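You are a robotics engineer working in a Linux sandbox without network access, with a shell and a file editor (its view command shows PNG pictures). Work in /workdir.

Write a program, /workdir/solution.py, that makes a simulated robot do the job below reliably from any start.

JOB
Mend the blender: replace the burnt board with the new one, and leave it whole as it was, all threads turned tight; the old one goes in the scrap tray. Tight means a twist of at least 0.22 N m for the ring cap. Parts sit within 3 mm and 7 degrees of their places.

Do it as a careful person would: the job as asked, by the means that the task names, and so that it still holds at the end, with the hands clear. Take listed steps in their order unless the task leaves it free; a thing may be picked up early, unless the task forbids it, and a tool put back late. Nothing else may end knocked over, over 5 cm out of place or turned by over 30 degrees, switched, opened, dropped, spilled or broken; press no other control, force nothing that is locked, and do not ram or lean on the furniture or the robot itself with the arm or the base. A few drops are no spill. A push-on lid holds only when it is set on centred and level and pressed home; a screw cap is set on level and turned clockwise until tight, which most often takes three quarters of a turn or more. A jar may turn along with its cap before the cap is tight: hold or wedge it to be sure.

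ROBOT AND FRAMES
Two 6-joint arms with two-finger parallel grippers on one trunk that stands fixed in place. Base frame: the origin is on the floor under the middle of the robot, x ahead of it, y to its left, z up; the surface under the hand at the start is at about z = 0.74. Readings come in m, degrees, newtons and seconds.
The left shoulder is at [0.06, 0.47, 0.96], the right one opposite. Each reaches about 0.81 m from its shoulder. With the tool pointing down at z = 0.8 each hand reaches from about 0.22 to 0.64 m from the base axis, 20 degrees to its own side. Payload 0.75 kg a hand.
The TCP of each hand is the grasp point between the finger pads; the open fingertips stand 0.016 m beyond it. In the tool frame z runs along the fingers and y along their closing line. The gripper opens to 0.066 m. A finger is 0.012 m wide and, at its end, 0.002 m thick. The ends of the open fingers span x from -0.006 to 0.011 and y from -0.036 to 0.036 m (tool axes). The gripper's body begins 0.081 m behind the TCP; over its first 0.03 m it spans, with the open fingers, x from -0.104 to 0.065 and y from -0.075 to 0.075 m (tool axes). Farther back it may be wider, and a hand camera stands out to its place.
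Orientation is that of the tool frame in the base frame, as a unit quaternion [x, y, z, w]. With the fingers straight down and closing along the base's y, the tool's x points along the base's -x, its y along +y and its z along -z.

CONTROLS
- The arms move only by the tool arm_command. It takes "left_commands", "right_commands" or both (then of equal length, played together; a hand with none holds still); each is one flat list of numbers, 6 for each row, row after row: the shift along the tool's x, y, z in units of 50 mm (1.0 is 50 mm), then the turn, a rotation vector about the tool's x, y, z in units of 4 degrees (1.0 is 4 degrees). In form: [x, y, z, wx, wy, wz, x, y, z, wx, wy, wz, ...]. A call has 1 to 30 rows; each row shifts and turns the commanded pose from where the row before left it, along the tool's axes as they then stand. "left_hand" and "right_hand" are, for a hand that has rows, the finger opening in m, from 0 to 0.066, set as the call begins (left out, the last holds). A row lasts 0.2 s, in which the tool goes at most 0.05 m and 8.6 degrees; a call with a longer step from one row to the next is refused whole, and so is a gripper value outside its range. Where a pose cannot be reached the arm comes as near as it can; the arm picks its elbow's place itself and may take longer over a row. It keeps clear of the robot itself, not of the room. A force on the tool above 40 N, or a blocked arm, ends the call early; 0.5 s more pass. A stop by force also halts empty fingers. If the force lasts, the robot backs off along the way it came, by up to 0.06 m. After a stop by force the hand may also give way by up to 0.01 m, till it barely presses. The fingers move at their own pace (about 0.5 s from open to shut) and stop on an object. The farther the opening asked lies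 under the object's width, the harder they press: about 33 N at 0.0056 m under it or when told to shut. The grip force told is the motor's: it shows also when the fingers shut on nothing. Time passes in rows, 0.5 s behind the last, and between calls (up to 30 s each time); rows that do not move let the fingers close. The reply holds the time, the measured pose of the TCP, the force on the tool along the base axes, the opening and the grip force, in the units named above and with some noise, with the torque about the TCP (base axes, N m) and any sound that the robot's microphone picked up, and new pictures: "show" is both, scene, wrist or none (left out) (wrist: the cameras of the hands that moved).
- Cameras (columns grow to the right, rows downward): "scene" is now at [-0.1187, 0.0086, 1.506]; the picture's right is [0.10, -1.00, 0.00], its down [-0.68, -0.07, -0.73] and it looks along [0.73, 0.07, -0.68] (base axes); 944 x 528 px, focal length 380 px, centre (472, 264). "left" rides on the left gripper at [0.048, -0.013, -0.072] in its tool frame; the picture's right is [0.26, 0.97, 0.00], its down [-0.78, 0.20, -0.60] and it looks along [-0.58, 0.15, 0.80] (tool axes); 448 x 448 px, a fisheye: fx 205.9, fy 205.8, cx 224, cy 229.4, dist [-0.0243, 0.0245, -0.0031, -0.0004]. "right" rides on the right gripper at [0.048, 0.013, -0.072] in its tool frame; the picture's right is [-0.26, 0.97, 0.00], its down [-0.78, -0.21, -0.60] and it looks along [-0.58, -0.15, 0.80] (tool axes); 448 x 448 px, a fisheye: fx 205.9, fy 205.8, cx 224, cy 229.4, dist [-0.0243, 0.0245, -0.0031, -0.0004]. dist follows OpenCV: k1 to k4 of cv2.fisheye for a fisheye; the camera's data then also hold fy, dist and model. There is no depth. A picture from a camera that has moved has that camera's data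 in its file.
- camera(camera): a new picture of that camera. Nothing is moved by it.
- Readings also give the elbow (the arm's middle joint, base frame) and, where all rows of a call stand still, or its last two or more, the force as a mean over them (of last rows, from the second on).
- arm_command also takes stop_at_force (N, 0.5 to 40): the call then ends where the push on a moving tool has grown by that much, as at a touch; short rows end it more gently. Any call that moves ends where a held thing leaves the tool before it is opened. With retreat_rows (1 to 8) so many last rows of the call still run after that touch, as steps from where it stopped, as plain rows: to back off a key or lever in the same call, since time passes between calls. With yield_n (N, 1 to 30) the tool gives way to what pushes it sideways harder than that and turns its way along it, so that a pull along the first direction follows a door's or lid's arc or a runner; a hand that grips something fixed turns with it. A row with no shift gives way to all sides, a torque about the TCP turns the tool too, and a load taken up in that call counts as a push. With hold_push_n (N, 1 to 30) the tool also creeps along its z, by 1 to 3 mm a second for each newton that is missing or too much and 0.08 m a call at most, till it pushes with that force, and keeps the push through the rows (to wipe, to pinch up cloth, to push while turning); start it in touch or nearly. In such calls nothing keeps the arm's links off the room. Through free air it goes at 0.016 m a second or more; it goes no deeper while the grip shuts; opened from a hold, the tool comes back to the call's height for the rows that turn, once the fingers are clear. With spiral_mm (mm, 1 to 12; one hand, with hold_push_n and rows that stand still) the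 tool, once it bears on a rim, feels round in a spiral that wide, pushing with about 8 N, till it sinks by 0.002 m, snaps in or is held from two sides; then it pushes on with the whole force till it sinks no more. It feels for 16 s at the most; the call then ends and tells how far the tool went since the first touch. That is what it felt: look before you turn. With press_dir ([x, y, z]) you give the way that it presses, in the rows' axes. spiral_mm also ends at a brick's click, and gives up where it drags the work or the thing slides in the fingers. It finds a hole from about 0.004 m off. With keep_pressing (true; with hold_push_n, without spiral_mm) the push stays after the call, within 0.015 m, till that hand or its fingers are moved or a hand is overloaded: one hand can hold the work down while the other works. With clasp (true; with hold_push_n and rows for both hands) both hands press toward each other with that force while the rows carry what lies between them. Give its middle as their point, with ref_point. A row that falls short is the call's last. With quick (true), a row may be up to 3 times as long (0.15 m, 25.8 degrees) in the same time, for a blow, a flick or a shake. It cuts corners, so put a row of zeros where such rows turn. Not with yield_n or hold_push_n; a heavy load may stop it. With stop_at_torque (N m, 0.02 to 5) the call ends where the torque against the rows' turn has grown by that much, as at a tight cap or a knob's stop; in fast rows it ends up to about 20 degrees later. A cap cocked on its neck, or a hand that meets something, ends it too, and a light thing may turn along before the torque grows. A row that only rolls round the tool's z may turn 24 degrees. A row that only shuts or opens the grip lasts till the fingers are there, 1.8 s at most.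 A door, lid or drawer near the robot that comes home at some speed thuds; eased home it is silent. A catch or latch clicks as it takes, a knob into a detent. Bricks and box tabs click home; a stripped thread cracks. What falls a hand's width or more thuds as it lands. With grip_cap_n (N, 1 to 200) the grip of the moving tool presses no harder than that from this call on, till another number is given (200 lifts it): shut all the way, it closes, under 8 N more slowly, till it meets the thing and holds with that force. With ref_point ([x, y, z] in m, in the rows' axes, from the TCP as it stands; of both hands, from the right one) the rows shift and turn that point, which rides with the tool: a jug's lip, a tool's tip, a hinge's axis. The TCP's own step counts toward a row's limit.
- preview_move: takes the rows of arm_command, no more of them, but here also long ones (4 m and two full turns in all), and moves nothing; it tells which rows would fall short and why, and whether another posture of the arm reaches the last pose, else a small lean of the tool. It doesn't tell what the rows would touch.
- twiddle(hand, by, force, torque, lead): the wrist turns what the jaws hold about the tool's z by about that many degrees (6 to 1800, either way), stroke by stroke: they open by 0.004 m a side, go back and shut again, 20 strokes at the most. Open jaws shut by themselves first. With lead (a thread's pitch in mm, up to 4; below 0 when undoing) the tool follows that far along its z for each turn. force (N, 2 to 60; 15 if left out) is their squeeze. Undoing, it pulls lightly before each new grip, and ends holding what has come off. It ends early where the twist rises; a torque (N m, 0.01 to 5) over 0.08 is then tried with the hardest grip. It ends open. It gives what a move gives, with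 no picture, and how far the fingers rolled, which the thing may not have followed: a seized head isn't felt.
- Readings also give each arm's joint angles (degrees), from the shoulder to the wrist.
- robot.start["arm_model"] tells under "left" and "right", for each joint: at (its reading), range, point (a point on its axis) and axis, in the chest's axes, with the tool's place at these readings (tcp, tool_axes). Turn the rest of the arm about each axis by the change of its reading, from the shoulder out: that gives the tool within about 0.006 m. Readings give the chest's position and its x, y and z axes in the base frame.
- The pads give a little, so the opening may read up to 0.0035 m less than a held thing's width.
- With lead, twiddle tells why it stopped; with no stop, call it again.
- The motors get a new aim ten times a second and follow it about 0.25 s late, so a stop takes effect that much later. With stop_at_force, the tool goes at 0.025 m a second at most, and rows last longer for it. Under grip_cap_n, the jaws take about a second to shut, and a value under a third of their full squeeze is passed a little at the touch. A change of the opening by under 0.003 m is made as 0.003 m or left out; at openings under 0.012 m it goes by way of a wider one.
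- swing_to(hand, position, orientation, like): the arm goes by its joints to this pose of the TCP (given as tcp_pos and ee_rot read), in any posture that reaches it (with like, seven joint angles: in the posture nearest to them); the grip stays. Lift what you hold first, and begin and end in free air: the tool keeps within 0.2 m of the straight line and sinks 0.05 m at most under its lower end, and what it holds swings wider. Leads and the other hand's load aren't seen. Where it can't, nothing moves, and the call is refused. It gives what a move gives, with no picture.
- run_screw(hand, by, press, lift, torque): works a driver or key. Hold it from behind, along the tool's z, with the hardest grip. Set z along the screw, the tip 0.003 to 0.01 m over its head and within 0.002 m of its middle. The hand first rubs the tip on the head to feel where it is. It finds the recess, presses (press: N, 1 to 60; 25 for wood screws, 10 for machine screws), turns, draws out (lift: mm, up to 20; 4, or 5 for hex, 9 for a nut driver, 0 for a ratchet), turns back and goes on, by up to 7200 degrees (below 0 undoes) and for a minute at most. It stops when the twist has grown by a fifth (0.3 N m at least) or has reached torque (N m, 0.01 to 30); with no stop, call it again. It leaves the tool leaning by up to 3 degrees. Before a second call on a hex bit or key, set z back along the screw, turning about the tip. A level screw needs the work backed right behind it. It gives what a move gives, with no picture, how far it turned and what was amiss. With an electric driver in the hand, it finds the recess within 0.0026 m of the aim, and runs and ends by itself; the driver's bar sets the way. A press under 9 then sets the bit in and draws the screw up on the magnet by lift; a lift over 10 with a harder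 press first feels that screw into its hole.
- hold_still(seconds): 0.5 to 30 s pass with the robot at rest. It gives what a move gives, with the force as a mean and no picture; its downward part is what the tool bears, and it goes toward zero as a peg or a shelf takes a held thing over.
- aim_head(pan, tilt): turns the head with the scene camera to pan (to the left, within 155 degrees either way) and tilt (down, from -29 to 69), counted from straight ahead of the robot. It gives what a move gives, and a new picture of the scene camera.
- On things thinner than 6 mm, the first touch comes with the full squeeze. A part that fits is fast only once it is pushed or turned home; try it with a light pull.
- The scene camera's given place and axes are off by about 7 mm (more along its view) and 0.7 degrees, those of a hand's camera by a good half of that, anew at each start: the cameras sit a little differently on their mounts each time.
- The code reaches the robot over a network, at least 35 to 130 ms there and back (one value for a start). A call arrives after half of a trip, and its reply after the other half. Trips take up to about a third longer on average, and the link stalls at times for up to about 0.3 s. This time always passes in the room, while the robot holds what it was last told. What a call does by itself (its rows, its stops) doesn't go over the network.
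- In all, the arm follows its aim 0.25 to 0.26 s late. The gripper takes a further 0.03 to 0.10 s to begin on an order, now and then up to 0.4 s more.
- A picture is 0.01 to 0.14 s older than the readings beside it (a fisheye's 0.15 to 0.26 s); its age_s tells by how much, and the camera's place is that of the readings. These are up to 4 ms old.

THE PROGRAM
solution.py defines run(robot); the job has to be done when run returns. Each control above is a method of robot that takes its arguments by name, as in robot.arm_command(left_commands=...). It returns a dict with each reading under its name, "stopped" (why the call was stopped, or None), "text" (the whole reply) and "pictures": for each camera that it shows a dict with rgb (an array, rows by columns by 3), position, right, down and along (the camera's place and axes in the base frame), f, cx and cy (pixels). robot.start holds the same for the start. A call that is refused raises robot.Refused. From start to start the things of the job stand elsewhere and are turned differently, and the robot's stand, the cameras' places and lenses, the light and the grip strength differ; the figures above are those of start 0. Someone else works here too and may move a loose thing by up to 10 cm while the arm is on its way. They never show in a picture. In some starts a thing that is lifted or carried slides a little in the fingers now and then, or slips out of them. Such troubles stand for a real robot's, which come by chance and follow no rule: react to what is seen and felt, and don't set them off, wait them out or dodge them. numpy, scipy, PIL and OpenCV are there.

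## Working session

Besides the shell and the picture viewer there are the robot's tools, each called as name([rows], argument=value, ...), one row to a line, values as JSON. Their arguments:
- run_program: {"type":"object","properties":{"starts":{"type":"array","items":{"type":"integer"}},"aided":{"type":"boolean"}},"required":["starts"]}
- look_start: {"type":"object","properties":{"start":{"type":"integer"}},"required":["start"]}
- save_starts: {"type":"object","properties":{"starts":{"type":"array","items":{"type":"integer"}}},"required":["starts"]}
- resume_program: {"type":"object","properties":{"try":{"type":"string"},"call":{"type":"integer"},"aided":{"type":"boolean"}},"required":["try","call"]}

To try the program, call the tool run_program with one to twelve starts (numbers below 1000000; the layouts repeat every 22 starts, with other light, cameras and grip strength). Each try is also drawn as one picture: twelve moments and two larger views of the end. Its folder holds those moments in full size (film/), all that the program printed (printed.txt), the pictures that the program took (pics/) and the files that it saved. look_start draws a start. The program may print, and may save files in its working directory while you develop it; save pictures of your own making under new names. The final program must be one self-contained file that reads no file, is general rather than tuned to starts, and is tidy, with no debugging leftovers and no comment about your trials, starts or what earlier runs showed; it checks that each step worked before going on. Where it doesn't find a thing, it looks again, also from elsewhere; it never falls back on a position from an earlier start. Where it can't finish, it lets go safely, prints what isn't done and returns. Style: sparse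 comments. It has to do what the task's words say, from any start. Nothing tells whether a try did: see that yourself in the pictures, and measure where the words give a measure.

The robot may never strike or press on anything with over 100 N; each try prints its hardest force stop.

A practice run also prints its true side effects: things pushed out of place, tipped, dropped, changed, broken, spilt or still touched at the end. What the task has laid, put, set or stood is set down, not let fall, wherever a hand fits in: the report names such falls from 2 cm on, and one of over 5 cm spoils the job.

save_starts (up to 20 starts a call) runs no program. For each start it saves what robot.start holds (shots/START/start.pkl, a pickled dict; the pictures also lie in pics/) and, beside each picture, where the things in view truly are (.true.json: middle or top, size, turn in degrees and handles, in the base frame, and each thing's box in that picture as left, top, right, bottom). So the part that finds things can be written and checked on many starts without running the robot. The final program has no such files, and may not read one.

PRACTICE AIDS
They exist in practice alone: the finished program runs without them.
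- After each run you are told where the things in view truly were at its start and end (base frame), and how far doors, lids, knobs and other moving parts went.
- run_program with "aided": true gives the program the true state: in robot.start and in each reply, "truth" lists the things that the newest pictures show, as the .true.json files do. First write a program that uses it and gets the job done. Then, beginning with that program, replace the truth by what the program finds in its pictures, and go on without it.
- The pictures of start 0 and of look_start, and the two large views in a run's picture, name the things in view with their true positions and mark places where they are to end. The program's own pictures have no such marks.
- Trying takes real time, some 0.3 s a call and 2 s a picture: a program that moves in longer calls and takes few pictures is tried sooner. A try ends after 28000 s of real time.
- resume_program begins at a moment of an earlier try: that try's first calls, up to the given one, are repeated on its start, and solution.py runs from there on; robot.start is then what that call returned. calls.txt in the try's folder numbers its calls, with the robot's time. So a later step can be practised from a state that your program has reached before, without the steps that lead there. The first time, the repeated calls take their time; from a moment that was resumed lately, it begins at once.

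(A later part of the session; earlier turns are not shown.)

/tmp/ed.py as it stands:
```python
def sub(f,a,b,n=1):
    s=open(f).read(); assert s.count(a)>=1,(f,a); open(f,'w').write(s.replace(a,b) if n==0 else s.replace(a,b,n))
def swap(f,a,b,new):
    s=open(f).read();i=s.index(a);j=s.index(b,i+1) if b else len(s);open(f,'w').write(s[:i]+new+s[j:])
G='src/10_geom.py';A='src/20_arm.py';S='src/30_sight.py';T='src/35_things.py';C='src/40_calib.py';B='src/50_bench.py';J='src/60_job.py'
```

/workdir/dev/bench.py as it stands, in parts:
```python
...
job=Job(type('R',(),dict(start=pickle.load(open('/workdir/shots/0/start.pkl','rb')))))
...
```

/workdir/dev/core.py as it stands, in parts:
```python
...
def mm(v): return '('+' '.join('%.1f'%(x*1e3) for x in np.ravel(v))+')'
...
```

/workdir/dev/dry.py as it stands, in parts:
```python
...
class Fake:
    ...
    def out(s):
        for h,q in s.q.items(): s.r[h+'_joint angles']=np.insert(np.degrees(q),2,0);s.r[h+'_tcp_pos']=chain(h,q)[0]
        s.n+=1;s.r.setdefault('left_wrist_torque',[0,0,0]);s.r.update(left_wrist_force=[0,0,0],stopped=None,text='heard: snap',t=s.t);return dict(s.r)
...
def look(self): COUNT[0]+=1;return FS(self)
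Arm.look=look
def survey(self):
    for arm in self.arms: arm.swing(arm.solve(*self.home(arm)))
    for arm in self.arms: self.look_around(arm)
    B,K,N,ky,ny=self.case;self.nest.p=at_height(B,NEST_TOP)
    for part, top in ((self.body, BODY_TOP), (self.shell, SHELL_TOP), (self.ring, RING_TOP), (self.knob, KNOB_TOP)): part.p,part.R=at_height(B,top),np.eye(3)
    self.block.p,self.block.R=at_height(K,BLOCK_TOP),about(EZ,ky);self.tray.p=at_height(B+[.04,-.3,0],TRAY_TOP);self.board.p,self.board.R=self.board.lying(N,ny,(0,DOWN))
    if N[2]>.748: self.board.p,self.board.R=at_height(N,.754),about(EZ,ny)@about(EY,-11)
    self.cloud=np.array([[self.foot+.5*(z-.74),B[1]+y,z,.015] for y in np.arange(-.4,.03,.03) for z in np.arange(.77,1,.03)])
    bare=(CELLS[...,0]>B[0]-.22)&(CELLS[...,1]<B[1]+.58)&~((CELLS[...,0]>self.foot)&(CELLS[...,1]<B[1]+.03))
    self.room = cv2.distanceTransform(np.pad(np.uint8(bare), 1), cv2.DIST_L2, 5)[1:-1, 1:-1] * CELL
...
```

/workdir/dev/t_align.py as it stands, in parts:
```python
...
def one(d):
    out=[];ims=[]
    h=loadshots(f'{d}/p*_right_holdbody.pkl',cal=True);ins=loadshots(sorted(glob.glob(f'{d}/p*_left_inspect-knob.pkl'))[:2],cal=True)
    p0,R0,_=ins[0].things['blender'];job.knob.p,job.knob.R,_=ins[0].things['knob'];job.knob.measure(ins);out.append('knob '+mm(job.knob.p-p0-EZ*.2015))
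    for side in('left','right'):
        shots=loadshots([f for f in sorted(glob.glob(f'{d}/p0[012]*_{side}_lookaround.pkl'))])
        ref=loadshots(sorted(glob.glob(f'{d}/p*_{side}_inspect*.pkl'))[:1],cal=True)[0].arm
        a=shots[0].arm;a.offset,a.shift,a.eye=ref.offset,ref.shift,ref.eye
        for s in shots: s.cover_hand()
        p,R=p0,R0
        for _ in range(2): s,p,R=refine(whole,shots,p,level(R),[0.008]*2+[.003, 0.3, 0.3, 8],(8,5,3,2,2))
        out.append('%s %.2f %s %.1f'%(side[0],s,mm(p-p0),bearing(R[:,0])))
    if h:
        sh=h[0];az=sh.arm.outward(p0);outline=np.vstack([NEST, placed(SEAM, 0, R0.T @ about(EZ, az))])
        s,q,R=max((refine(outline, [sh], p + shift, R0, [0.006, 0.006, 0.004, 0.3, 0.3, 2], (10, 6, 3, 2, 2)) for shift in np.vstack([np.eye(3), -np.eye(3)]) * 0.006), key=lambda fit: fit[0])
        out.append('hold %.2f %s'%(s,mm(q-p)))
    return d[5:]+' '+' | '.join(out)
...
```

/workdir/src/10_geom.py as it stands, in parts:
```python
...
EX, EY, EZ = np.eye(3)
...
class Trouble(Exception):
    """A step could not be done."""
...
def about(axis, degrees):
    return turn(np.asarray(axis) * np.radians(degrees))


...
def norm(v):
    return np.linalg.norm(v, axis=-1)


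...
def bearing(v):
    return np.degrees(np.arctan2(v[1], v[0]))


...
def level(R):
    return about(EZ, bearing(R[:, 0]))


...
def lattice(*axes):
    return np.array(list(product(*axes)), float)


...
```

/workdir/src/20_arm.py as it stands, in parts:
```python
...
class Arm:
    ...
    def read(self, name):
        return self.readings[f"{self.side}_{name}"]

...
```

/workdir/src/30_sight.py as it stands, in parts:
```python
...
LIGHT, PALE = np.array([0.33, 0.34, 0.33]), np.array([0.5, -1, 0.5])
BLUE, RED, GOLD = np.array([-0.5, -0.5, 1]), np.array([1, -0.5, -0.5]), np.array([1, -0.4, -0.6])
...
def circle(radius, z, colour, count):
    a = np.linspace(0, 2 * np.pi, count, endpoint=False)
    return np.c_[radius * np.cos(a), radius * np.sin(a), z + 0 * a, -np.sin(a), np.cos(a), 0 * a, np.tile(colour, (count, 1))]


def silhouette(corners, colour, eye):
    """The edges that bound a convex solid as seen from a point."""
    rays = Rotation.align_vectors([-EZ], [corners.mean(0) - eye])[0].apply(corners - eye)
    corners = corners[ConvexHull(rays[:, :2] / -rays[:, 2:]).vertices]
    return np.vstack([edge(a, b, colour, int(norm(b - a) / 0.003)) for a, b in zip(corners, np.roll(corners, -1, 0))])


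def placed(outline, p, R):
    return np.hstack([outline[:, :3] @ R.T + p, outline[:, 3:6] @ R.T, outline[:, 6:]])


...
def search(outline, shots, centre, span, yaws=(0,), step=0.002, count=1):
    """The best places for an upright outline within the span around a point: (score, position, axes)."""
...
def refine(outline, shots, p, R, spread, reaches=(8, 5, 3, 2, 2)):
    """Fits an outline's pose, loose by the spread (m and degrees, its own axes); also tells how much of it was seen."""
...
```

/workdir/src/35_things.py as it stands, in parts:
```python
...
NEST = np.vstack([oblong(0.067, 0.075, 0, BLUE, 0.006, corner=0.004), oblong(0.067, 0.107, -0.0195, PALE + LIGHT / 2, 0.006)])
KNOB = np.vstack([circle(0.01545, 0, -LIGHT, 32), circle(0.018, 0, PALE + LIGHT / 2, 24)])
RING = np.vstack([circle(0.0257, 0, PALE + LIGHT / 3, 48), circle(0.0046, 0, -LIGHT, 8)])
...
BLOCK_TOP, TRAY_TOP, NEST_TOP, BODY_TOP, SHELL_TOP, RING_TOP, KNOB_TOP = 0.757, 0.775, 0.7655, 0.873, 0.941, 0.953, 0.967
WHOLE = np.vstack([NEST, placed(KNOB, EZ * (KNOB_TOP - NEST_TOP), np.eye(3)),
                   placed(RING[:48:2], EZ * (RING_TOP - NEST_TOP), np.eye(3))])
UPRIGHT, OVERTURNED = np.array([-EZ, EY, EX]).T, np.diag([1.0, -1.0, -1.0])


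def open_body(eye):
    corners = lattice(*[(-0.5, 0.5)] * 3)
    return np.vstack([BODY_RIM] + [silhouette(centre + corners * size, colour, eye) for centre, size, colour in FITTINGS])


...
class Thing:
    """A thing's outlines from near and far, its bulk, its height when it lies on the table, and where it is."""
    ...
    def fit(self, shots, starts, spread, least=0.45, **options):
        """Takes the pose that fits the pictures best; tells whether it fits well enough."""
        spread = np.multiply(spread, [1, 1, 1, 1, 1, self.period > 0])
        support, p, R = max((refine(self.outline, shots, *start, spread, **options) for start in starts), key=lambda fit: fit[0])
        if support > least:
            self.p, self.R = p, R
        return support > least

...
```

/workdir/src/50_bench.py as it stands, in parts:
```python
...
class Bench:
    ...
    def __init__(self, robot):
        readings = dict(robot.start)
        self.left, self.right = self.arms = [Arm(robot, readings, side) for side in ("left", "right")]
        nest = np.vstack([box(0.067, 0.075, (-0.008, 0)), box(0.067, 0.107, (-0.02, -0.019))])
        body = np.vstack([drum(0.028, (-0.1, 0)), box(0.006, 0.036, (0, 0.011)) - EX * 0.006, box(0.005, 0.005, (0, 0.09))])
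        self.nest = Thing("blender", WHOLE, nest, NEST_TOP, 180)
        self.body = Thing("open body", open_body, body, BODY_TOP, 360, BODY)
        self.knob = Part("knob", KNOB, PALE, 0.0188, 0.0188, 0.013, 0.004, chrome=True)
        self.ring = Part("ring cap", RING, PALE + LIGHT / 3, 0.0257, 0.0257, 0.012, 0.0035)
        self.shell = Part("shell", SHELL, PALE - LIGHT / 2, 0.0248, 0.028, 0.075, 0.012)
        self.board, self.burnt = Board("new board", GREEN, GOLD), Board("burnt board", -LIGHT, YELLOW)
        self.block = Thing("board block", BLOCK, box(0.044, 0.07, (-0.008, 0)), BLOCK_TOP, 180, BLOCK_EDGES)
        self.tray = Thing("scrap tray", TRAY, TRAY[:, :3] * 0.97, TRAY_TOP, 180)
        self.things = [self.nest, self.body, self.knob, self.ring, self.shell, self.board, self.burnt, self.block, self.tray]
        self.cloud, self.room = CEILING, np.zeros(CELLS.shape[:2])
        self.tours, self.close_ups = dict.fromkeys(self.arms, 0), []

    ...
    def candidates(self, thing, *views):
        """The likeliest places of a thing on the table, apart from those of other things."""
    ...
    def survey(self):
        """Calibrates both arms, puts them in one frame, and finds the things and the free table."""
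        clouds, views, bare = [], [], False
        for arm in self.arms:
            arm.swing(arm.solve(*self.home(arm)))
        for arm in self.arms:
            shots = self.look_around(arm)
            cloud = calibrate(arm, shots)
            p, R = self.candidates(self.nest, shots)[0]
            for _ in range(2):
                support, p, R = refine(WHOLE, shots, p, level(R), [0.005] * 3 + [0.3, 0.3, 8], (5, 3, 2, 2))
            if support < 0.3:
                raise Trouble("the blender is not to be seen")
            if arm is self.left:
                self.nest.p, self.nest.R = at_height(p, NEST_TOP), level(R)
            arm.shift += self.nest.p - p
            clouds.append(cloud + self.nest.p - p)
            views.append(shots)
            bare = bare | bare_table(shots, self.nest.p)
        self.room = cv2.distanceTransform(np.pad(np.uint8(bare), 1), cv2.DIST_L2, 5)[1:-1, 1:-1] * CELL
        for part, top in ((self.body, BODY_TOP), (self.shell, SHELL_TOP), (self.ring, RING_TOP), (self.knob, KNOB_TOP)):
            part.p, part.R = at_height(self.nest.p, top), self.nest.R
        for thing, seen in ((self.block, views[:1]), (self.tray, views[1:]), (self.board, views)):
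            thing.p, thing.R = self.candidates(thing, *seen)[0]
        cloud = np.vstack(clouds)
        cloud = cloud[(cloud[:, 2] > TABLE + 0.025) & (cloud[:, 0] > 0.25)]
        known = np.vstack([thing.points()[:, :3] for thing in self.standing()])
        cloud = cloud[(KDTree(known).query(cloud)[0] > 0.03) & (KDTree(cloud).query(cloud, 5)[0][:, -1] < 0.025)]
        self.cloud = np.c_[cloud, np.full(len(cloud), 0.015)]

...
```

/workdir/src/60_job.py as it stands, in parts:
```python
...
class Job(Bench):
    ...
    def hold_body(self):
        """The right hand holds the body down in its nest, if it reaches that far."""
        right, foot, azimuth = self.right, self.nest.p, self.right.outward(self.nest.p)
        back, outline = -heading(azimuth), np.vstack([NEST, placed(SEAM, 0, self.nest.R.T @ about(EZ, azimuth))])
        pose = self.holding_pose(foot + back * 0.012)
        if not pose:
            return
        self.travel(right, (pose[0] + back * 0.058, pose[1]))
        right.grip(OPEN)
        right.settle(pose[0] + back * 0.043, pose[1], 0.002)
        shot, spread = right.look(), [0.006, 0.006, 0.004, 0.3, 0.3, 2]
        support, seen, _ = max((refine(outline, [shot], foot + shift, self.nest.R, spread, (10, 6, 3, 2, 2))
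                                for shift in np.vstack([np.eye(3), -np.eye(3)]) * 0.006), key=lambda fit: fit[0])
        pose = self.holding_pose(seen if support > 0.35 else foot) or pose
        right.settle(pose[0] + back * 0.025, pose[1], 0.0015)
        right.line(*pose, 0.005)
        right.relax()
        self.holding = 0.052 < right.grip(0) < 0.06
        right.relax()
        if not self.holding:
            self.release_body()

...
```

```bash
cd /workdir && python - <<'E'
s=open('dev/t_align.py').read()
s=s.replace("""        p,R=p0,R0
        for _ in range(2): s,p,R=refine(whole,shots,p,level(R),[0.008]*2+[.003, 0.3, 0.3, 8],(8,5,3,2,2))
        out.append('%s %.2f %s %.1f'%(side[0],s,mm(p-p0),bearing(R[:,0])))
""","""        cal=[l for l in open(d+'/log.txt') if l.startswith('calibrate')][side=='right'];a.shift[2]=float(cal.split('(')[1].split(')')[0].split()[2])/1e3
        if side=='left': continue
        t=time.time();_,p,R=search(WHOLE,shots,np.array([0.47,0.12,NEST_TOP]),(0.3,0.56),job.nest.yaws[::2])[0];out.append('search '+mm(p-p0))
        fits=[refine(whole,shots,p+shift,R,[0.008]*2+[.002, 0.3, 0.3, 8],(8,5,3,2,2)) for shift in lattice(*[(-.02,0,.02)]*2,[0])]
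        s,p,R=max(fits,key=lambda f:f[0])
        s,p,R=refine(whole,shots,p,level(R),[0.008]*2+[.002, 0.3, 0.3, 8],(3,2,2))
        out.append('%s %.2f %s %.1f n%d %.0fs'%(side[0],s,mm(p-p0),bearing(R[:,0]),sum(norm(f[1]-p)<.004 for f in fits),time.time()-t))
""").replace("out.append('knob '+mm(job.knob.p-p0-EZ*.2015))","").replace("sh=h[0];","sh=h[0];sh.arm.shift=a.shift;")
open('dev/t_align.py','w').write(s)
E
python dev/t_align.py
```

```text
064_start0 search (0.9 -1.2 0.0) | r 0.74 (-0.0 -0.5 -0.7) -0.1 n4 4s | hold 0.40 (-1.3 0.4 0.7)
064_start10 search (-0.7 -2.6 0.0) | r 0.76 (-0.3 0.8 -1.8) 0.7 n7 4s | hold 0.54 (-0.6 -0.9 -0.2)
064_start2 search (-1.3 -3.9 0.0) | r 0.63 (-0.7 0.1 -1.2) 0.4 n7 4s | hold 0.42 (-0.7 0.0 0.1)
064_start5 search (-0.2 -1.6 0.0) | r 0.70 (-0.2 0.7 -1.3) 1.0 n5 4s | hold 0.51 (-1.3 -1.5 0.3)
064_start6 search (-1.0 -0.6 0.0) | r 0.65 (-0.7 0.4 1.5) 0.5 n6 4s | hold 0.43 (-1.0 -1.0 -0.4)
064_start8 search (-1.9 1.2 0.0) | r 0.67 (-0.3 0.4 0.8) -0.3 n6 4s | hold 0.41 (-1.5 -0.3 -0.1)
066_start11 search (-3.5 -1.1 0.0) | r 0.56 (-1.9 14.4 5.6) -94.6 n2 4s | hold 0.46 (-1.8 2.2 -0.5)
066_start13 search (0.4 -0.8 0.0) | r 0.74 (-0.8 -0.4 0.5) 0.7 n6 4s | hold 0.49 (-0.4 -0.1 -1.7)
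066_start14 search (-0.5 -2.9 0.0) | r 0.71 (-0.4 0.6 -1.6) 0.0 n5 4s | hold 0.42 (0.1 -0.5 -1.1)
066_start15 search (1.8 -2.2 0.0) | r 0.66 (-0.0 0.6 -0.6) 0.3 n5 4s | hold 0.56 (-0.7 -1.5 0.1)
066_start16 search (-1.0 4.3 0.0) | r 0.63 (-0.2 1.9 1.4) -1.3 n7 4s | hold 0.50 (-2.2 0.1 -1.4)
066_start18 search (-1.9 -0.9 0.0) | r 0.70 (-0.4 1.1 0.3) -0.7 n5 4s | hold 0.49 (-0.9 -0.2 0.1)
066_start23 search (1.2 0.2 0.0) | r 0.71 (-0.3 0.7 0.2) -0.0 n6 4s | hold 0.47 (-0.1 1.0 -0.5)
066_start25 search (-2.0 -0.1 0.0) | r 0.70 (0.3 -0.0 0.8) 0.5 n6 4s | hold 0.37 (-0.1 -1.4 0.2)
066_start29 search (0.0 -2.1 0.0) | r 0.69 (-0.1 -0.3 -1.5) 1.5 n8 4s | hold 0.49 (0.0 0.1 -2.3)
066_start31 search (-1.0 -0.3 0.0) | r 0.62 (-0.4 1.1 -0.3) 1.0 n5 4s | hold 0.43 (-0.9 -1.3 -0.7)
066_start34 search (-0.8 -11.1 0.0) | r 0.59 (-1.4 14.8 3.4) -92.8 n1 4s | hold 0.58 (1.2 2.1 -0.4)
066_start39 search (0.9 1.0 0.0) | r 0.77 (-0.3 0.5 0.3) -0.4 n3 4s | hold 0.44 (-1.2 0.3 -0.8)
074_start11 search (-3.4 -1.2 0.0) | r 0.57 (-2.3 13.6 5.6) -94.3 n2 4s | hold 0.48 (-1.7 3.9 -0.7)
074_start19 search (-0.8 -3.2 0.0) | r 0.65 (-0.0 0.8 -1.3) 2.4 n5 4s | hold 0.47 (-1.5 -1.9 0.8)
074_start4 search (-0.6 -2.3 0.0) | r 0.72 (0.1 0.4 -1.6) -0.0 n7 4s | hold 0.36 (-0.5 -0.0 -0.2)
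074_start44 search (-0.8 0.1 0.0) | r 0.69 (-0.4 -0.1 1.7) 0.6 n5 4s | hold 0.44 (-0.4 -0.4 -1.1)
074_start45 search (2.1 -0.3 0.0) | r 0.71 (-0.4 0.1 0.6) 0.1 n6 4s | hold 0.42 (-0.6 0.0 -0.8)
074_start46 search (-2.1 0.1 0.0) | r 0.72 (-0.4 -0.1 -0.2) 0.3 n7 4s | hold 0.49 (-1.4 0.0 -0.2)
074_start47 search (-1.1 2.2 0.0) | r 0.67 (0.2 0.6 2.2) 0.0 n6 4s | hold 0.46 (0.3 -1.9 0.5)
074_start49 search (-1.3 -6.7 0.0) | r 0.61 (-0.1 1.2 -3.0) 1.0 n6 4s | hold 0.46 (-1.2 -0.8 -1.0)
074_start51 search (2.8 -0.9 0.0) | r 0.72 (-0.4 0.5 -0.2) 1.8 n6 4s | hold 0.49 (-0.2 -1.0 0.1)
074_start53 search (-0.3 -3.4 0.0) | r 0.64 (-0.5 0.5 -2.2) 1.3 n5 4s | hold 0.50 (-1.6 -0.1 0.4)
074_start56 search (5.3 14.8 0.0) | r 0.61 (2.3 14.2 0.7) -1.1 n6 4s | hold 0.56 (-1.4 -0.9 -0.5)
074_start61 search (0.1 -1.4 0.0) | r 0.78 (-0.3 0.1 0.0) -0.7 n7 4s | hold 0.51 (-1.5 -0.5 -0.2)
```

```bash
cd /workdir && python - <<'E'
import sys;sys.path.insert(0,'dev')
from ed import *
sub(T,"""WHOLE = np.vstack([NEST, placed(KNOB, EZ * (KNOB_TOP - NEST_TOP), np.eye(3)),
                   placed(RING[:48:2], EZ * (RING_TOP - NEST_TOP), np.eye(3))])
""","""CROWN = np.vstack([placed(KNOB, EZ * (KNOB_TOP - NEST_TOP), np.eye(3)), placed(RING[:48:2], EZ * (RING_TOP - NEST_TOP), np.eye(3))])
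""")
sub(T,"""def open_body(eye):""","""def whole_blender(eye):
    nest = lattice((-0.0335, 0.0335), (-0.0375, 0.0375), (-0.0195, 0))
    shell = np.vstack([circle(0.025, SHELL_TOP - NEST_TOP, LIGHT, 16), circle(0.0283, 0.1005, LIGHT, 16)])[:, :3]
    return np.vstack([silhouette(nest, BLUE, eye)[::2], silhouette(shell, -LIGHT, eye)[::2], CROWN])


def open_body(eye):""")
sub(B,'Thing("blender", WHOLE, nest, NEST_TOP, 180)','Thing("blender", whole_blender, nest, NEST_TOP, 180, np.vstack([NEST, CROWN]))')
sub(B,"""            p, R = self.candidates(self.nest, shots)[0]
            for _ in range(2):
                support, p, R = refine(WHOLE, shots, p, level(R), [0.005] * 3 + [0.3, 0.3, 8], (5, 3, 2, 2))
            if support < 0.3:
                raise Trouble("the blender is not to be seen")
""","""            p, R = self.spot_blender(shots)
""")
sub(B,"""    def survey(self):""","""    def spot_blender(self, shots):
        \"\"\"The pose of the nest; from afar it looks much the same when turned by a quarter.\"\"\"
        p, R = self.candidates(self.nest, shots)[0]
        starts = product(p + lattice(*[(-0.015, 0, 0.015)] * 2, [0]), [about(EZ, bearing(R[:, 0]) % 90 - yaw) for yaw in (0, 90)])
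        support, p, R = best_fit(self.nest.outline, shots, starts, [0.008, 0.008, 0.003, 0.3, 0.3, 8])
        if support < 0.35:
            raise Trouble("the blender is not to be seen")
        return p, R

    def survey(self):""")
sub(T,"max((refine(self.outline, shots, *start, spread, **options) for start in starts), key=lambda fit: fit[0])","best_fit(self.outline, shots, starts, spread, **options)")
sub(J,"""        shot, spread = right.look(), [0.006, 0.006, 0.004, 0.3, 0.3, 2]
        support, seen, _ = max((refine(outline, [shot], foot + shift, self.nest.R, spread, (10, 6, 3, 2, 2))
                                for shift in np.vstack([np.eye(3), -np.eye(3)]) * 0.006), key=lambda fit: fit[0])
""","""        starts = product(foot + np.vstack([np.eye(3), -np.eye(3)]) * 0.006, [self.nest.R])
        support, seen, _ = best_fit(outline, [right.look()], starts, [0.006, 0.006, 0.004, 0.3, 0.3, 2], reaches=(10, 6, 3, 2, 2))
""")
s=open('src/30_sight.py').read().rstrip('\n')+'''


def best_fit(outline, shots, starts, spread, **options):
    return max((refine(outline, shots, p, R, spread, **options) for p, R in starts), key=lambda fit: fit[0])


'''
open('src/30_sight.py','w').write(s)
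s=open('dev/t_align.py').read()
a=s.index("        t=time.time()");b=s.index("    if h:")
s=s[:a]+"""        t=time.time();job.knob.p=None;p,R=job.spot_blender(shots);out.append('%s %.2f %s %.1f %.0fs'%(side[0],max(x[0] for x in sup[-18:]),mm(p-p0),bearing(R[:,0]),time.time()-t))
"""+s[b:]
s=s.replace("        if side=='left': continue\n","")
open('dev/t_align.py','w').write(s)
E
grep -n WHOLE src/* dev/dry.py; python dev/t_align.py; cat src/10_geom.py src/20_arm.py
```

```text
064_start0 l 0.72 (-0.3 -0.6 0.7) -0.7 5s | r 0.74 (-0.2 -0.3 -0.8) 0.3 5s | hold 0.41 (-1.3 0.2 0.7)
064_start10 l 0.71 (0.3 -0.6 -1.2) 0.8 5s | r 0.76 (-0.3 0.8 -1.8) 0.6 5s | hold 0.55 (-0.6 -0.9 -0.2)
064_start2 l 0.71 (0.3 -0.6 0.2) 0.3 6s | r 0.64 (-0.6 0.9 -2.5) 0.9 5s | hold 0.42 (-0.9 -0.8 1.4)
064_start5 l 0.68 (0.1 -0.5 1.0) -0.1 6s | r 0.70 (-0.2 0.8 -1.3) 0.8 5s | hold 0.51 (-1.3 -1.6 0.3)
064_start6 l 0.72 (-0.3 -0.5 -1.2) -0.4 5s | r 0.65 (-0.8 0.6 1.4) 0.5 5s | hold 0.43 (-0.9 -1.2 -0.3)
064_start8 l 0.69 (-0.2 -0.6 -0.6) -1.1 6s | r 0.68 (-0.3 0.2 0.9) -0.4 5s | hold 0.41 (-1.5 -0.1 -0.2)
066_start11 l 0.69 (0.1 -0.4 3.2) 1.6 6s | r 0.62 (-0.5 17.9 4.7) -0.6 5s | hold 0.46 (-3.2 -1.4 0.4)
066_start13 l 0.70 (0.0 -0.3 0.4) -0.2 5s | r 0.74 (-0.9 -0.2 0.5) 0.7 5s | hold 0.49 (-0.2 -0.2 -1.7)
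066_start14 l 0.73 (-0.1 -0.4 1.2) 0.7 6s | r 0.71 (-0.4 0.6 -1.6) -0.1 6s | hold 0.42 (0.1 -0.5 -1.1)
066_start15 l 0.69 (-0.3 -0.8 1.1) -0.8 5s | r 0.67 (-0.2 0.6 -0.6) 0.7 5s | hold 0.55 (-0.6 -1.5 0.0)
066_start16 l 0.66 (-0.2 -0.2 0.5) -0.9 6s | r 0.63 (-0.0 2.0 1.2) -1.5 5s | hold 0.50 (-2.4 0.1 -1.2)
066_start18 l 0.69 (0.3 -0.5 -2.3) -0.5 6s | r 0.70 (-0.3 1.2 0.3) -0.3 6s | hold 0.50 (-1.0 -0.2 0.1)
066_start23 l 0.70 (0.0 -0.5 0.8) -0.1 5s | r 0.72 (-0.1 1.1 0.1) -0.1 6s | hold 0.46 (-0.4 0.7 -0.3)
066_start25 l 0.70 (-0.1 -0.1 -2.3) 0.7 5s | r 0.70 (0.3 -0.1 0.9) 0.5 5s | hold 0.37 (-0.1 -1.2 0.1)
066_start29 l 0.66 (-0.3 -0.8 -2.4) -0.8 5s | r 0.69 (-0.1 -0.2 -1.6) 1.6 5s | hold 0.49 (0.1 -0.0 -2.2)
066_start31 l 0.71 (0.1 -0.4 -0.9) 0.3 6s | r 0.63 (-0.3 1.1 -0.3) 0.7 6s | hold 0.45 (-1.0 -1.3 -0.7)
066_start34 l 0.71 (-0.1 -0.3 1.2) -0.9 6s | r 0.59 (-1.0 15.8 1.5) -92.0 5s | hold 0.57 (0.8 1.2 1.5)
066_start39 l 0.68 (-0.4 -0.4 0.9) 1.1 6s | r 0.77 (-0.3 0.6 0.3) -0.6 5s | hold 0.44 (-1.2 0.2 -0.9)
074_start11 l 0.70 (0.3 -0.5 2.9) 1.7 6s | r 0.64 (-0.3 17.1 4.9) -0.7 5s | hold 0.48 (-3.6 0.4 -0.0)
074_start19 l 0.63 (0.4 -1.0 1.7) 0.2 6s | r 0.65 (-0.1 0.8 -1.3) 2.6 5s | hold 0.48 (-1.5 -1.9 0.8)
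074_start4 l 0.71 (-0.5 -0.3 -1.5) 0.3 6s | r 0.72 (0.1 0.3 -1.5) 0.2 5s | hold 0.35 (-0.4 0.1 -0.3)
074_start44 l 0.71 (-0.2 -0.8 0.2) -0.6 6s | r 0.69 (-0.5 0.1 1.5) 0.8 5s | hold 0.44 (-0.3 -0.5 -1.0)
074_start45 l 0.70 (-0.0 -0.5 -1.9) 0.2 6s | r 0.73 (-0.3 0.1 0.6) -0.2 5s | hold 0.42 (-0.8 -0.0 -0.8)
074_start46 l 0.76 (-0.2 -0.5 -0.3) 0.1 6s | r 0.73 (-0.3 0.1 -0.4) 0.4 5s | hold 0.49 (-1.5 -0.1 -0.0)
074_start47 l 0.74 (-0.2 -0.5 1.5) 0.7 6s | r 0.69 (0.2 0.3 2.3) -0.1 5s | hold 0.43 (0.2 -1.1 0.4)
074_start49 l 0.66 (0.3 -0.3 -0.7) 0.4 5s | r 0.61 (0.1 1.2 -2.9) 0.3 5s | hold 0.46 (-1.3 -0.8 -1.1)
074_start51 l 0.67 (-0.4 -0.6 -1.2) -1.1 5s | r 0.72 (-0.7 0.4 -0.0) 2.3 5s | hold 0.49 (0.1 -0.9 -0.0)
074_start53 l 0.73 (0.1 -0.4 -1.5) 0.3 5s | r 0.65 (-0.6 0.3 -2.0) 1.4 5s | hold 0.49 (-1.5 0.1 0.2)
074_start56 l 0.73 (-0.1 -0.2 0.2) -0.8 6s | r 0.62 (-0.0 12.6 0.9) 87.2 5s | hold 0.56 (0.9 0.7 -0.7)
074_start61 l 0.66 (-0.6 -0.9 1.6) 0.7 5s | r 0.78 (-0.2 -0.1 0.2) -1.0 5s | hold 0.51 (-1.6 -0.3 -0.3)
"""Mends the blender: opens it, swaps the burnt board for the new one and closes it again.

Poses are pairs (position, axes) in the base frame, in metres; angles are degrees unless they are joint angles.
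"""
from contextlib import suppress
from functools import partial
from itertools import combinations, dropwhile, product, takewhile

import cv2
import numpy as np
from scipy.optimize import least_squares, lsq_linear
from scipy.spatial import ConvexHull, KDTree
from scipy.spatial.transform import Rotation

EX, EY, EZ = np.eye(3)
FLAT = np.array([1.0, 1.0, 0.0])
DOWN = np.diag([-1.0, 1.0, -1.0])
TABLE = 0.74


class Trouble(Exception):
    """A step could not be done."""


def turn(vector):
    return Rotation.from_rotvec(vector).as_matrix()


def about(axis, degrees):
    return turn(np.asarray(axis) * np.radians(degrees))


def rotvec(R):
    return Rotation.from_matrix(R).as_rotvec()


def norm(v):
    return np.linalg.norm(v, axis=-1)


def unit(v):
    return v / (norm(v)[..., None] + 1e-12)


def bearing(v):
    return np.degrees(np.arctan2(v[1], v[0]))


def heading(degrees):
    return about(EZ, degrees)[:, 0]


def wrap(degrees, period=360):
    return (degrees + period / 2) % period - period / 2


def level(R):
    return about(EZ, bearing(R[:, 0]))


def attitude(axis):
    """How far an axis is tipped from straight up, to the nearest right angle."""
    return 90 * round(np.arccos(axis[2].clip(-1, 1)) / (np.pi / 2))


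def at_height(p, z):
    return np.array([p[0], p[1], z])


def leaning(azimuth, lean, roll=0):
    """Tool axes with the fingers leaning from straight down toward the azimuth."""
    return about(EZ, azimuth) @ about(EY, -lean) @ DOWN @ about(EZ, roll)


def between(start, end, step, angle):
    """Poses on the straight way from one pose to another."""
    spin = rotvec(end[1] @ start[1].T)
    n = int(np.ceil(max(norm(end[0] - start[0]) / step, np.degrees(norm(spin)) / angle, 1)))
    return [(start[0] + (end[0] - start[0]) * t, turn(spin * t) @ start[1]) for t in np.arange(1, n + 1) / n]


def lattice(*axes):
    return np.array(list(product(*axes)), float)


def outside(planes, points):
    """How far the points lie outside a convex solid, at the least."""
    return (points @ planes[:, :3].T + planes[:, 3]).max(1)


# Arm kinematics: joint places in the upright zero posture, from the shoulder.
SHOULDER = {"left": np.array([0.06, 0.47, 0.96]), "right": np.array([0.06, -0.47, 0.96])}
HANDED = {"left": -1.0, "right": 1.0}
ELBOW, FOREARM, HAND = np.array([0.0596, 0, 0.3]), 0.3, 0.1997
LINKS = np.array([[0, 0, 0], ELBOW, [0, 0, 0], [0, 0, FOREARM], [0, 0, 0], [0, 0, HAND]])
LIMITS = np.radians([[-172, -101, 14, -172, -102, -172], [172, 69, 175, 172, 123, 172]])
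EASY = np.radians([0, 0, 90, 0, 60, 0])

# Hand geometry in tool axes; a finger has its pad at y = 0.
FINGER = np.vstack([lattice((-0.002, 0.009), (0, 0.002), [0.0165]), lattice((-0.016, 0.018), (0, 0.02), [-0.025]),
                    lattice((-0.028, 0.023), (0, 0.044), (-0.045, -0.081))])
SOLIDS = [np.vstack([lattice((-0.032, 0.032), (-0.075, 0.075), (-0.081, -0.125)), lattice([0.045], [0], (-0.081, -0.125))]),
          lattice((-0.108, -0.03), (-0.028, 0.028), (-0.081, -0.15)), lattice((0.03, 0.066), (-0.03, 0.03), (-0.062, -0.1)),
          lattice((-0.04, 0.04), (-0.04, 0.04), (-0.125, -0.23))]
FINGER_PLANES, *SOLID_PLANES = [ConvexHull(corners).equations for corners in [FINGER] + SOLIDS]
PAD, OPEN = np.array([0.0036, 0, 0.0115]), 0.066


def fingers(width):
    return [(FINGER + EY * width / 2) * [1, side, 1] for side in (1, -1)]


def chain(side, q):
    """Tool position, tool axes, joint places and joint axes at the joint angles q."""
    p, R, places, axes = SHOULDER[side], np.eye(3), [], []
    for i, (angle, link) in enumerate(zip(q, LINKS)):
        c, s = np.cos(angle), np.sin(angle)
        places.append(p)
        if i in (0, 3, 5):
            s *= HANDED[side]
            axes.append(R[:, 2] * HANDED[side])
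            R = R @ [[c, -s, 0], [s, c, 0], [0, 0, 1]]
        else:
            axes.append(R[:, 1])
            R = R @ [[c, 0, s], [0, 1, 0], [-s, 0, c]]
        p = p + R @ link
    return p, R, np.array(places), np.array(axes)


def lag(side, q):
    """Reading minus command while a joint moves in its positive and in its negative sense; it grows with the links' levers."""
    p, _, places, _ = chain(side, q)
    upper, fore, tool = np.diff(np.vstack([places[[0, 2, 4]], p]), axis=0) @ unit((places[4] - places[0]) * FLAT)
    return np.radians([[-0.11, 1.35 * upper + 0.4 * tool, -0.04, -0.05, 0.9 * tool - 0.16, -0.1],
                       [0.14, 0.55 + 5.35 * upper + 3.5 * fore + tool, 0.65 + 0.4 * tool, 0.05, 0.3 + 0.65 * tool, 0.1]])


def inverse(side, p, R):
    """The two sets of joint angles for a tool pose; none if it is out of reach."""
    wrist = p - HAND * R[:, 2] - SHOULDER[side]
    upper, skew = norm(ELBOW), np.arctan2(ELBOW[0], ELBOW[2])
    cosine = (wrist @ wrist - upper**2 - FOREARM**2) / (2 * upper * FOREARM)
    if abs(cosine) > 1:
        return np.zeros((0, 6))
    bend, pan = np.arccos(cosine), np.arctan2(wrist[1], wrist[0])
    rise = np.arctan2(norm(wrist[:2]), wrist[2]) - skew
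    rise -= np.arctan2(FOREARM * np.sin(bend), upper + FOREARM * np.cos(bend))
    M = (turn(EZ * pan) @ turn(EY * (rise + bend + skew))).T @ R
    a, b, c = np.arctan2(M[1, 2], M[0, 2]), np.arccos(np.clip(M[2, 2], -1, 1)), np.arctan2(M[2, 1], -M[2, 0])
    s = HANDED[side]
    return np.array([[s * pan, rise, bend + skew, s * a, b, s * c],
                     [s * pan, rise, bend + skew, s * a + np.pi, -b, s * c + np.pi]])


class Arm:
    """One arm, moved in calibrated coordinates with its joint friction made up for."""

    def __init__(self, robot, readings, side):
        self.robot, self.readings, self.side = robot, readings, side
        self.offset, self.shift = np.zeros(6), np.zeros(3)
        self.command, self.clearing, self.heard = self.joints(), None, ""
        p, R = self.pose()
        lens = readings["pictures"][side]
        self.eye = (lens["position"] - p) @ R, R.T @ np.array([lens["right"], lens["down"], lens["along"]]).T

    def read(self, name):
        return self.readings[f"{self.side}_{name}"]

    def joints(self):
        q = np.radians(np.delete(self.read("joint angles"), 2))
        p, _, places, axes = chain(self.side, q)
        J = np.cross(axes, p - places)
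        return q + J @ np.linalg.solve(J.T @ J + 0.03 * np.eye(3), self.read("tcp_pos") - p)

    def pose(self, q=None):
        p, R, _, _ = chain(self.side, (self.joints() if q is None else q) + self.offset)
        return p + self.shift, R

    def outward(self, p):
        return bearing(p - self.shift - SHOULDER[self.side])

    def solve(self, p, R, near=EASY):
        options = wrap(inverse(self.side, p - self.shift, R) - self.offset, 2 * np.pi)
        options = options[((options > LIMITS[0]) & (options < LIMITS[1])).all(1)]
        return options[abs(options - near).sum(1).argmin()] if len(options) else None

    def reaches(self, *poses):
        """Whether the poses are in reach with room to spare at every joint, the wrist well bent and always one way."""
        q = [self.solve(*pose) for pose in poses]
        if any(angles is None for angles in q):
            return False
        spare, wrist = np.minimum(q - LIMITS[0], LIMITS[1] - q), np.array(q)[:, 4]
        return (spare > np.radians([5, 3, 12, 8, 5, 8])).all() and (wrist * np.sign(wrist[0]) > 0.22).all()

    def ease(self, *poses):
        """The least bend of the elbow in these poses, counted up to an ample one."""
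        return min(50, *[np.degrees(self.solve(*pose)[2]) for pose in poses])

    def clearance(self, q, obstacles, width, load=None):
        """Least distance of hand, load and forearm from the obstacles (points with radii), and of the hand from the table."""
        p, R, places, _ = chain(self.side, q + self.offset)
        local = (obstacles[:, :3] - p - self.shift) @ R
        gaps = [outside(FINGER_PLANES, np.c_[local[:, 0], abs(local[:, 1]) - width / 2, local[:, 2]])]
        gaps += [outside(planes, local) for planes in SOLID_PLANES + ([] if load is None else [load.equations])]
        along, seen = unit(places[4] - places[2]), obstacles[:, :3] - self.shift - places[2]
        gaps.append(norm(seen - np.clip(seen @ along, 0, FOREARM)[:, None] * along) - 0.04)
        above = p[2] + self.shift[2] + (np.vstack(SOLIDS) @ R[2]).min() - TABLE - 0.008
        return np.min(gaps - obstacles[:, 3], initial=above)

    def bulk(self):
        """Points with radii that cover the hand and forearm."""
        p, R, places, _ = chain(self.side, self.joints() + self.offset)
        corners = [(a + b) / 2 for solid in SOLIDS + fingers(self.read("grip_width")) for a, b in product(solid, solid)]
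        shell, forearm = np.unique(np.round(corners, 2), axis=0) @ R.T + p, np.linspace(*places[[4, 2]], 7)
        return np.vstack([np.c_[points + self.shift, np.full(len(points), r)] for points, r in ((shell, 0.008), (forearm, 0.045))])

    def rows(self, a, b):
        """The rows from one joint command to another, each with the command at its end."""
        (p, R), (p1, R1) = chain(self.side, a)[:2], chain(self.side, b)[:2]
        row = np.r_[R.T @ (p1 - p) / 0.05, np.degrees(rotvec(R.T @ R1)) / 4]
        if norm(row[:3]) < 0.8 and norm(row[3:]) < 2.1 and abs(b - a).max() < 0.15:
            return [(row, b)]
        return self.rows(a, (a + b) / 2) + self.rows((a + b) / 2, b)

    def send(self, commands, still=2, **options):
        """Plays joint commands as rows of tool motion."""
        stops = [self.command, *commands]
        stops += stops[-1:] * still
        rows = [row for a, b in zip(stops, stops[1:]) for row in self.rows(a, b)]
        for i in range(0, len(rows), 30):
            part, ends = zip(*rows[i:i + 30])
            reply = self.robot.arm_command(**{f"{self.side}_commands": np.ravel(part).tolist()}, **options)
            self.readings.update(reply)
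            self.heard += "".join(line for line in reply["text"].splitlines() if line.startswith("heard"))
            self.command = self.joints() if reply["stopped"] else ends[-1]
            if reply["stopped"]:
                raise Trouble(f"{self.side} arm: {reply['stopped']}")

    def plan(self, poses):
        path = [self.joints()]
        for p, R in poses:
            q = self.solve(p, R, path[-1])
            if q is None or abs(q - path[-1]).max() > 1.5:
                raise Trouble(f"the {self.side} arm cannot reach {p.round(3)}")
            path.append(q)
        return path[1:]

    def track(self, path):
        """Follows joint angles, leading each joint by its friction."""
        at, command, commands, sense = self.joints(), self.command, [], np.zeros(6)
        for q in path:
            moving, lags = np.sign(q - at) * (abs(q - at) > 6e-4), lag(self.side, q)
            lead = np.where(moving > 0, *lags)
            if (moving * (moving - sense)).any():
                commands.append(np.where(moving != 0, at - 0.85 * lead - 0.15 * lags.mean(0), command))
            at, sense = np.where(moving != 0, q, at), np.where(moving != 0, moving, sense)
            command = np.where(moving != 0, q - lead, command)
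            commands.append(command)
        self.send(commands)

    def line(self, p, R, step=0.02):
        """Goes straight to a pose; returns by how much the tool stays off it."""
        self.track(self.plan(between(self.pose(), (p, R), step, 5)))
        return self.pose()[0] - p

    def error(self, p, R, point=PAD):
        at, axes = self.pose()
        return at + axes @ point - p - R @ point

    def bears(self):
        """Whether more pushes the tool up than the joints' friction could feign, which is more at short reach."""
        return self.read("wrist_force")[2] > max(8, 3.8 / norm((self.pose()[0] - SHOULDER[self.side]) * FLAT))

    def twist(self):
        return -self.pose()[1][:, 2] @ self.read("wrist_torque")

    def eased(self, p, R, point):
        """Shoulder and elbow overshoot when they reverse; a pose close to the given one that spares them this, if there is one."""
        q = self.joints()
        goal, (_, _, places, axes) = self.solve(p, R, q), chain(self.side, q + self.offset)
        J = np.hstack([np.cross(axes, p - self.shift + R @ point - places) / 0.0006, axes / 0.02]).T
        for spared in ([1, 2], [1]) if goal is not None and abs(goal - q).max() < 0.1 else ():
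            sense = np.isin(range(6), spared) * (self.command - self.slack(q))
            step = lsq_linear(J, J @ (goal - q), (np.where(sense > 0, 0, -1), np.where(sense < 0, 0, 1)), "bvls")
            if step.cost < 0.5:
                return self.pose(q + step.x)
        return p, R

    def steer(self, p, R, point, gain=0.3):
        """Goes to a pose and returns the error at a point of the tool; what the joints miss by is made up for next time."""
        aim = self.eased(p, R, point)
        self.line(*aim)
        error, q = self.error(p, R, point), self.joints()
        if not self.bears():
            self.command = self.command + gain * (q - self.solve(*aim, q)) * (2 if norm(error) > 0.006 else 1)
        return error

    def settle(self, p, R, within=0.001, point=PAD):
        for _ in range(4):
            error = norm(self.steer(p, R, point) * [1, 1, 0.6])
            if error < within:
                break
        if error > 0.006:
            raise Trouble(f"the {self.side} hand does not get to {p.round(3)}")

    def lower(self, p, R, to=0.0, point=PAD, step=0.003, guided=0.0):
        """Comes down in short steps to a height above a pose, or until the tool bears on something; returns its height."""
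        level = height = self.error(p, R, point)[2]
        for _ in range(int((height - to) / step) + 4):
            level = max(min(level, height) - step, to)
            before, height = height, level + self.steer(p + EZ * level, R, point, 0.3 * (level > guided))[2]
            if height < to + 0.001 or height - level > 0.007 or (self.bears() and before - height < 0.6 * step):
                break
        return height

    def slack(self, q):
        """The command under which no joint creeps."""
        return q - lag(self.side, q).mean(0)

    def relax(self, **options):
        self.send([self.slack(self.joints())], **options)

    def swing(self, q):
        """Goes to the joint angles by the robot's own planning, after which the command is known exactly."""
        p, R = chain(self.side, q)[:2]
        like = np.insert(np.degrees(q), 2, 0).tolist()
        self.readings.update(self.robot.swing_to(
            hand=self.side, position=p.tolist(), orientation=Rotation.from_matrix(R).as_quat().tolist(), like=like))
        self.command = q

    def resync(self):
        """The robot's commanded pose drifts as rows turn and shift it; this sets it anew where the arm is."""
        with suppress(self.robot.Refused):
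            self.swing(self.slack(self.joints()))

    def ascent(self, q):
        """Postures that take the hand straight up as far as it goes, and from there back over the shoulder."""
        while True:
            yield q
            p, R = self.pose(q)
            wrist = p - self.shift - HAND * R[:, 2] - SHOULDER[self.side]
            spare = np.sqrt(max(0.603**2 - (wrist[2] + 0.03)**2, 0)) - norm(wrist[:2])
            higher = self.solve(p + EZ * 0.03 + unit(wrist * FLAT) * min(spare, 0), R, q)
            if higher is None or abs(higher - q).max() > 0.6 or p[2] > 1.05:
                break
            q = higher
        yield from np.linspace(q, np.r_[q[0], np.radians([-20, 95]), q[3:]], 9)[1:]

    def route(self, goal, obstacles, load):
        """Joint angles that lead to the goal clear of the obstacles, as low as may be."""
        start, width = self.joints(), self.read("grip_width")
        tips = np.vstack(fingers(width) + ([] if load is None else [load.points]))

        def room(q):
            p, R = self.pose(q)
            return min(self.clearance(q, obstacles, width, load), p[2] + (tips @ R[2]).min() - TABLE)

        def clear(q):
            return room(q) >= min(0.025, *[gap - 0.003 + 0.15 * norm(self.pose(q)[0] - p) for gap, p in ends])

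        def crossing(a, b):
            """The wrist passes its stretched posture by the pitch joint alone."""
            near = min(a, b, key=lambda q: abs(q[4]))
            return [a] + [np.r_[near[:4], 0.2 * np.sign(q[4]), near[5]] for q in (a, b) if a[4] * b[4] < 0] + [b]

        ends = [(room(q), self.pose(q)[0]) for q in (start, goal)]
        up, down = [list(takewhile(lambda q: room(q) > min(gap - 0.004, 0.008), self.ascent(q)))
                    for q, (gap, _) in zip((start, goal), ends)]
        for i, j in sorted(product(range(len(up)), range(len(down))), key=lambda pair: sum(pair) + 0.1 * max(pair)):
            stops = crossing(up[i], down[j])
            steps = np.vstack([np.linspace(a, b, int(abs(b - a).max() / 0.04) + 2) for a, b in zip(stops, stops[1:])])
            if all(clear(q) for k in range(8) for q in steps[k::8]):
                return up[1:i] + stops + down[:j][::-1]
        raise Trouble(f"the {self.side} arm finds no way to {ends[1][1].round(3)}")

    def travel(self, p, R, obstacles, load=None):
        goal = self.solve(p, R)
        if goal is None:
            raise Trouble(f"the {self.side} arm cannot reach {p.round(3)}")
        self.clearing = None
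        self.send([self.slack(q) for q in self.route(goal, obstacles, load)])
        if abs(self.joints() - goal).max() > 0.2:
            self.swing(self.slack(goal))
        self.resync()
        self.clearing = p, R

    def rise(self, z):
        """Goes straight up to a height, or as far as the arm reaches."""
        p, R = self.pose()
        self.track(self.plan(takewhile(self.reaches, between((p, R), (at_height(p, max(z, p[2])), R), 0.007, 5))))

    def withdraw(self):
        """Goes up, and then back to the last pose in free air."""
        if self.clearing:
            self.rise(self.clearing[0][2])
            self.line(*self.clearing, 0.01)

    def grip(self, width):
        self.send([], still=3, **{f"{self.side}_hand": float(width)})
        return self.read("grip_width")

    def look(self):
        self.relax(show="wrist")
        return Shot(self.readings["pictures"][self.side], self)
```

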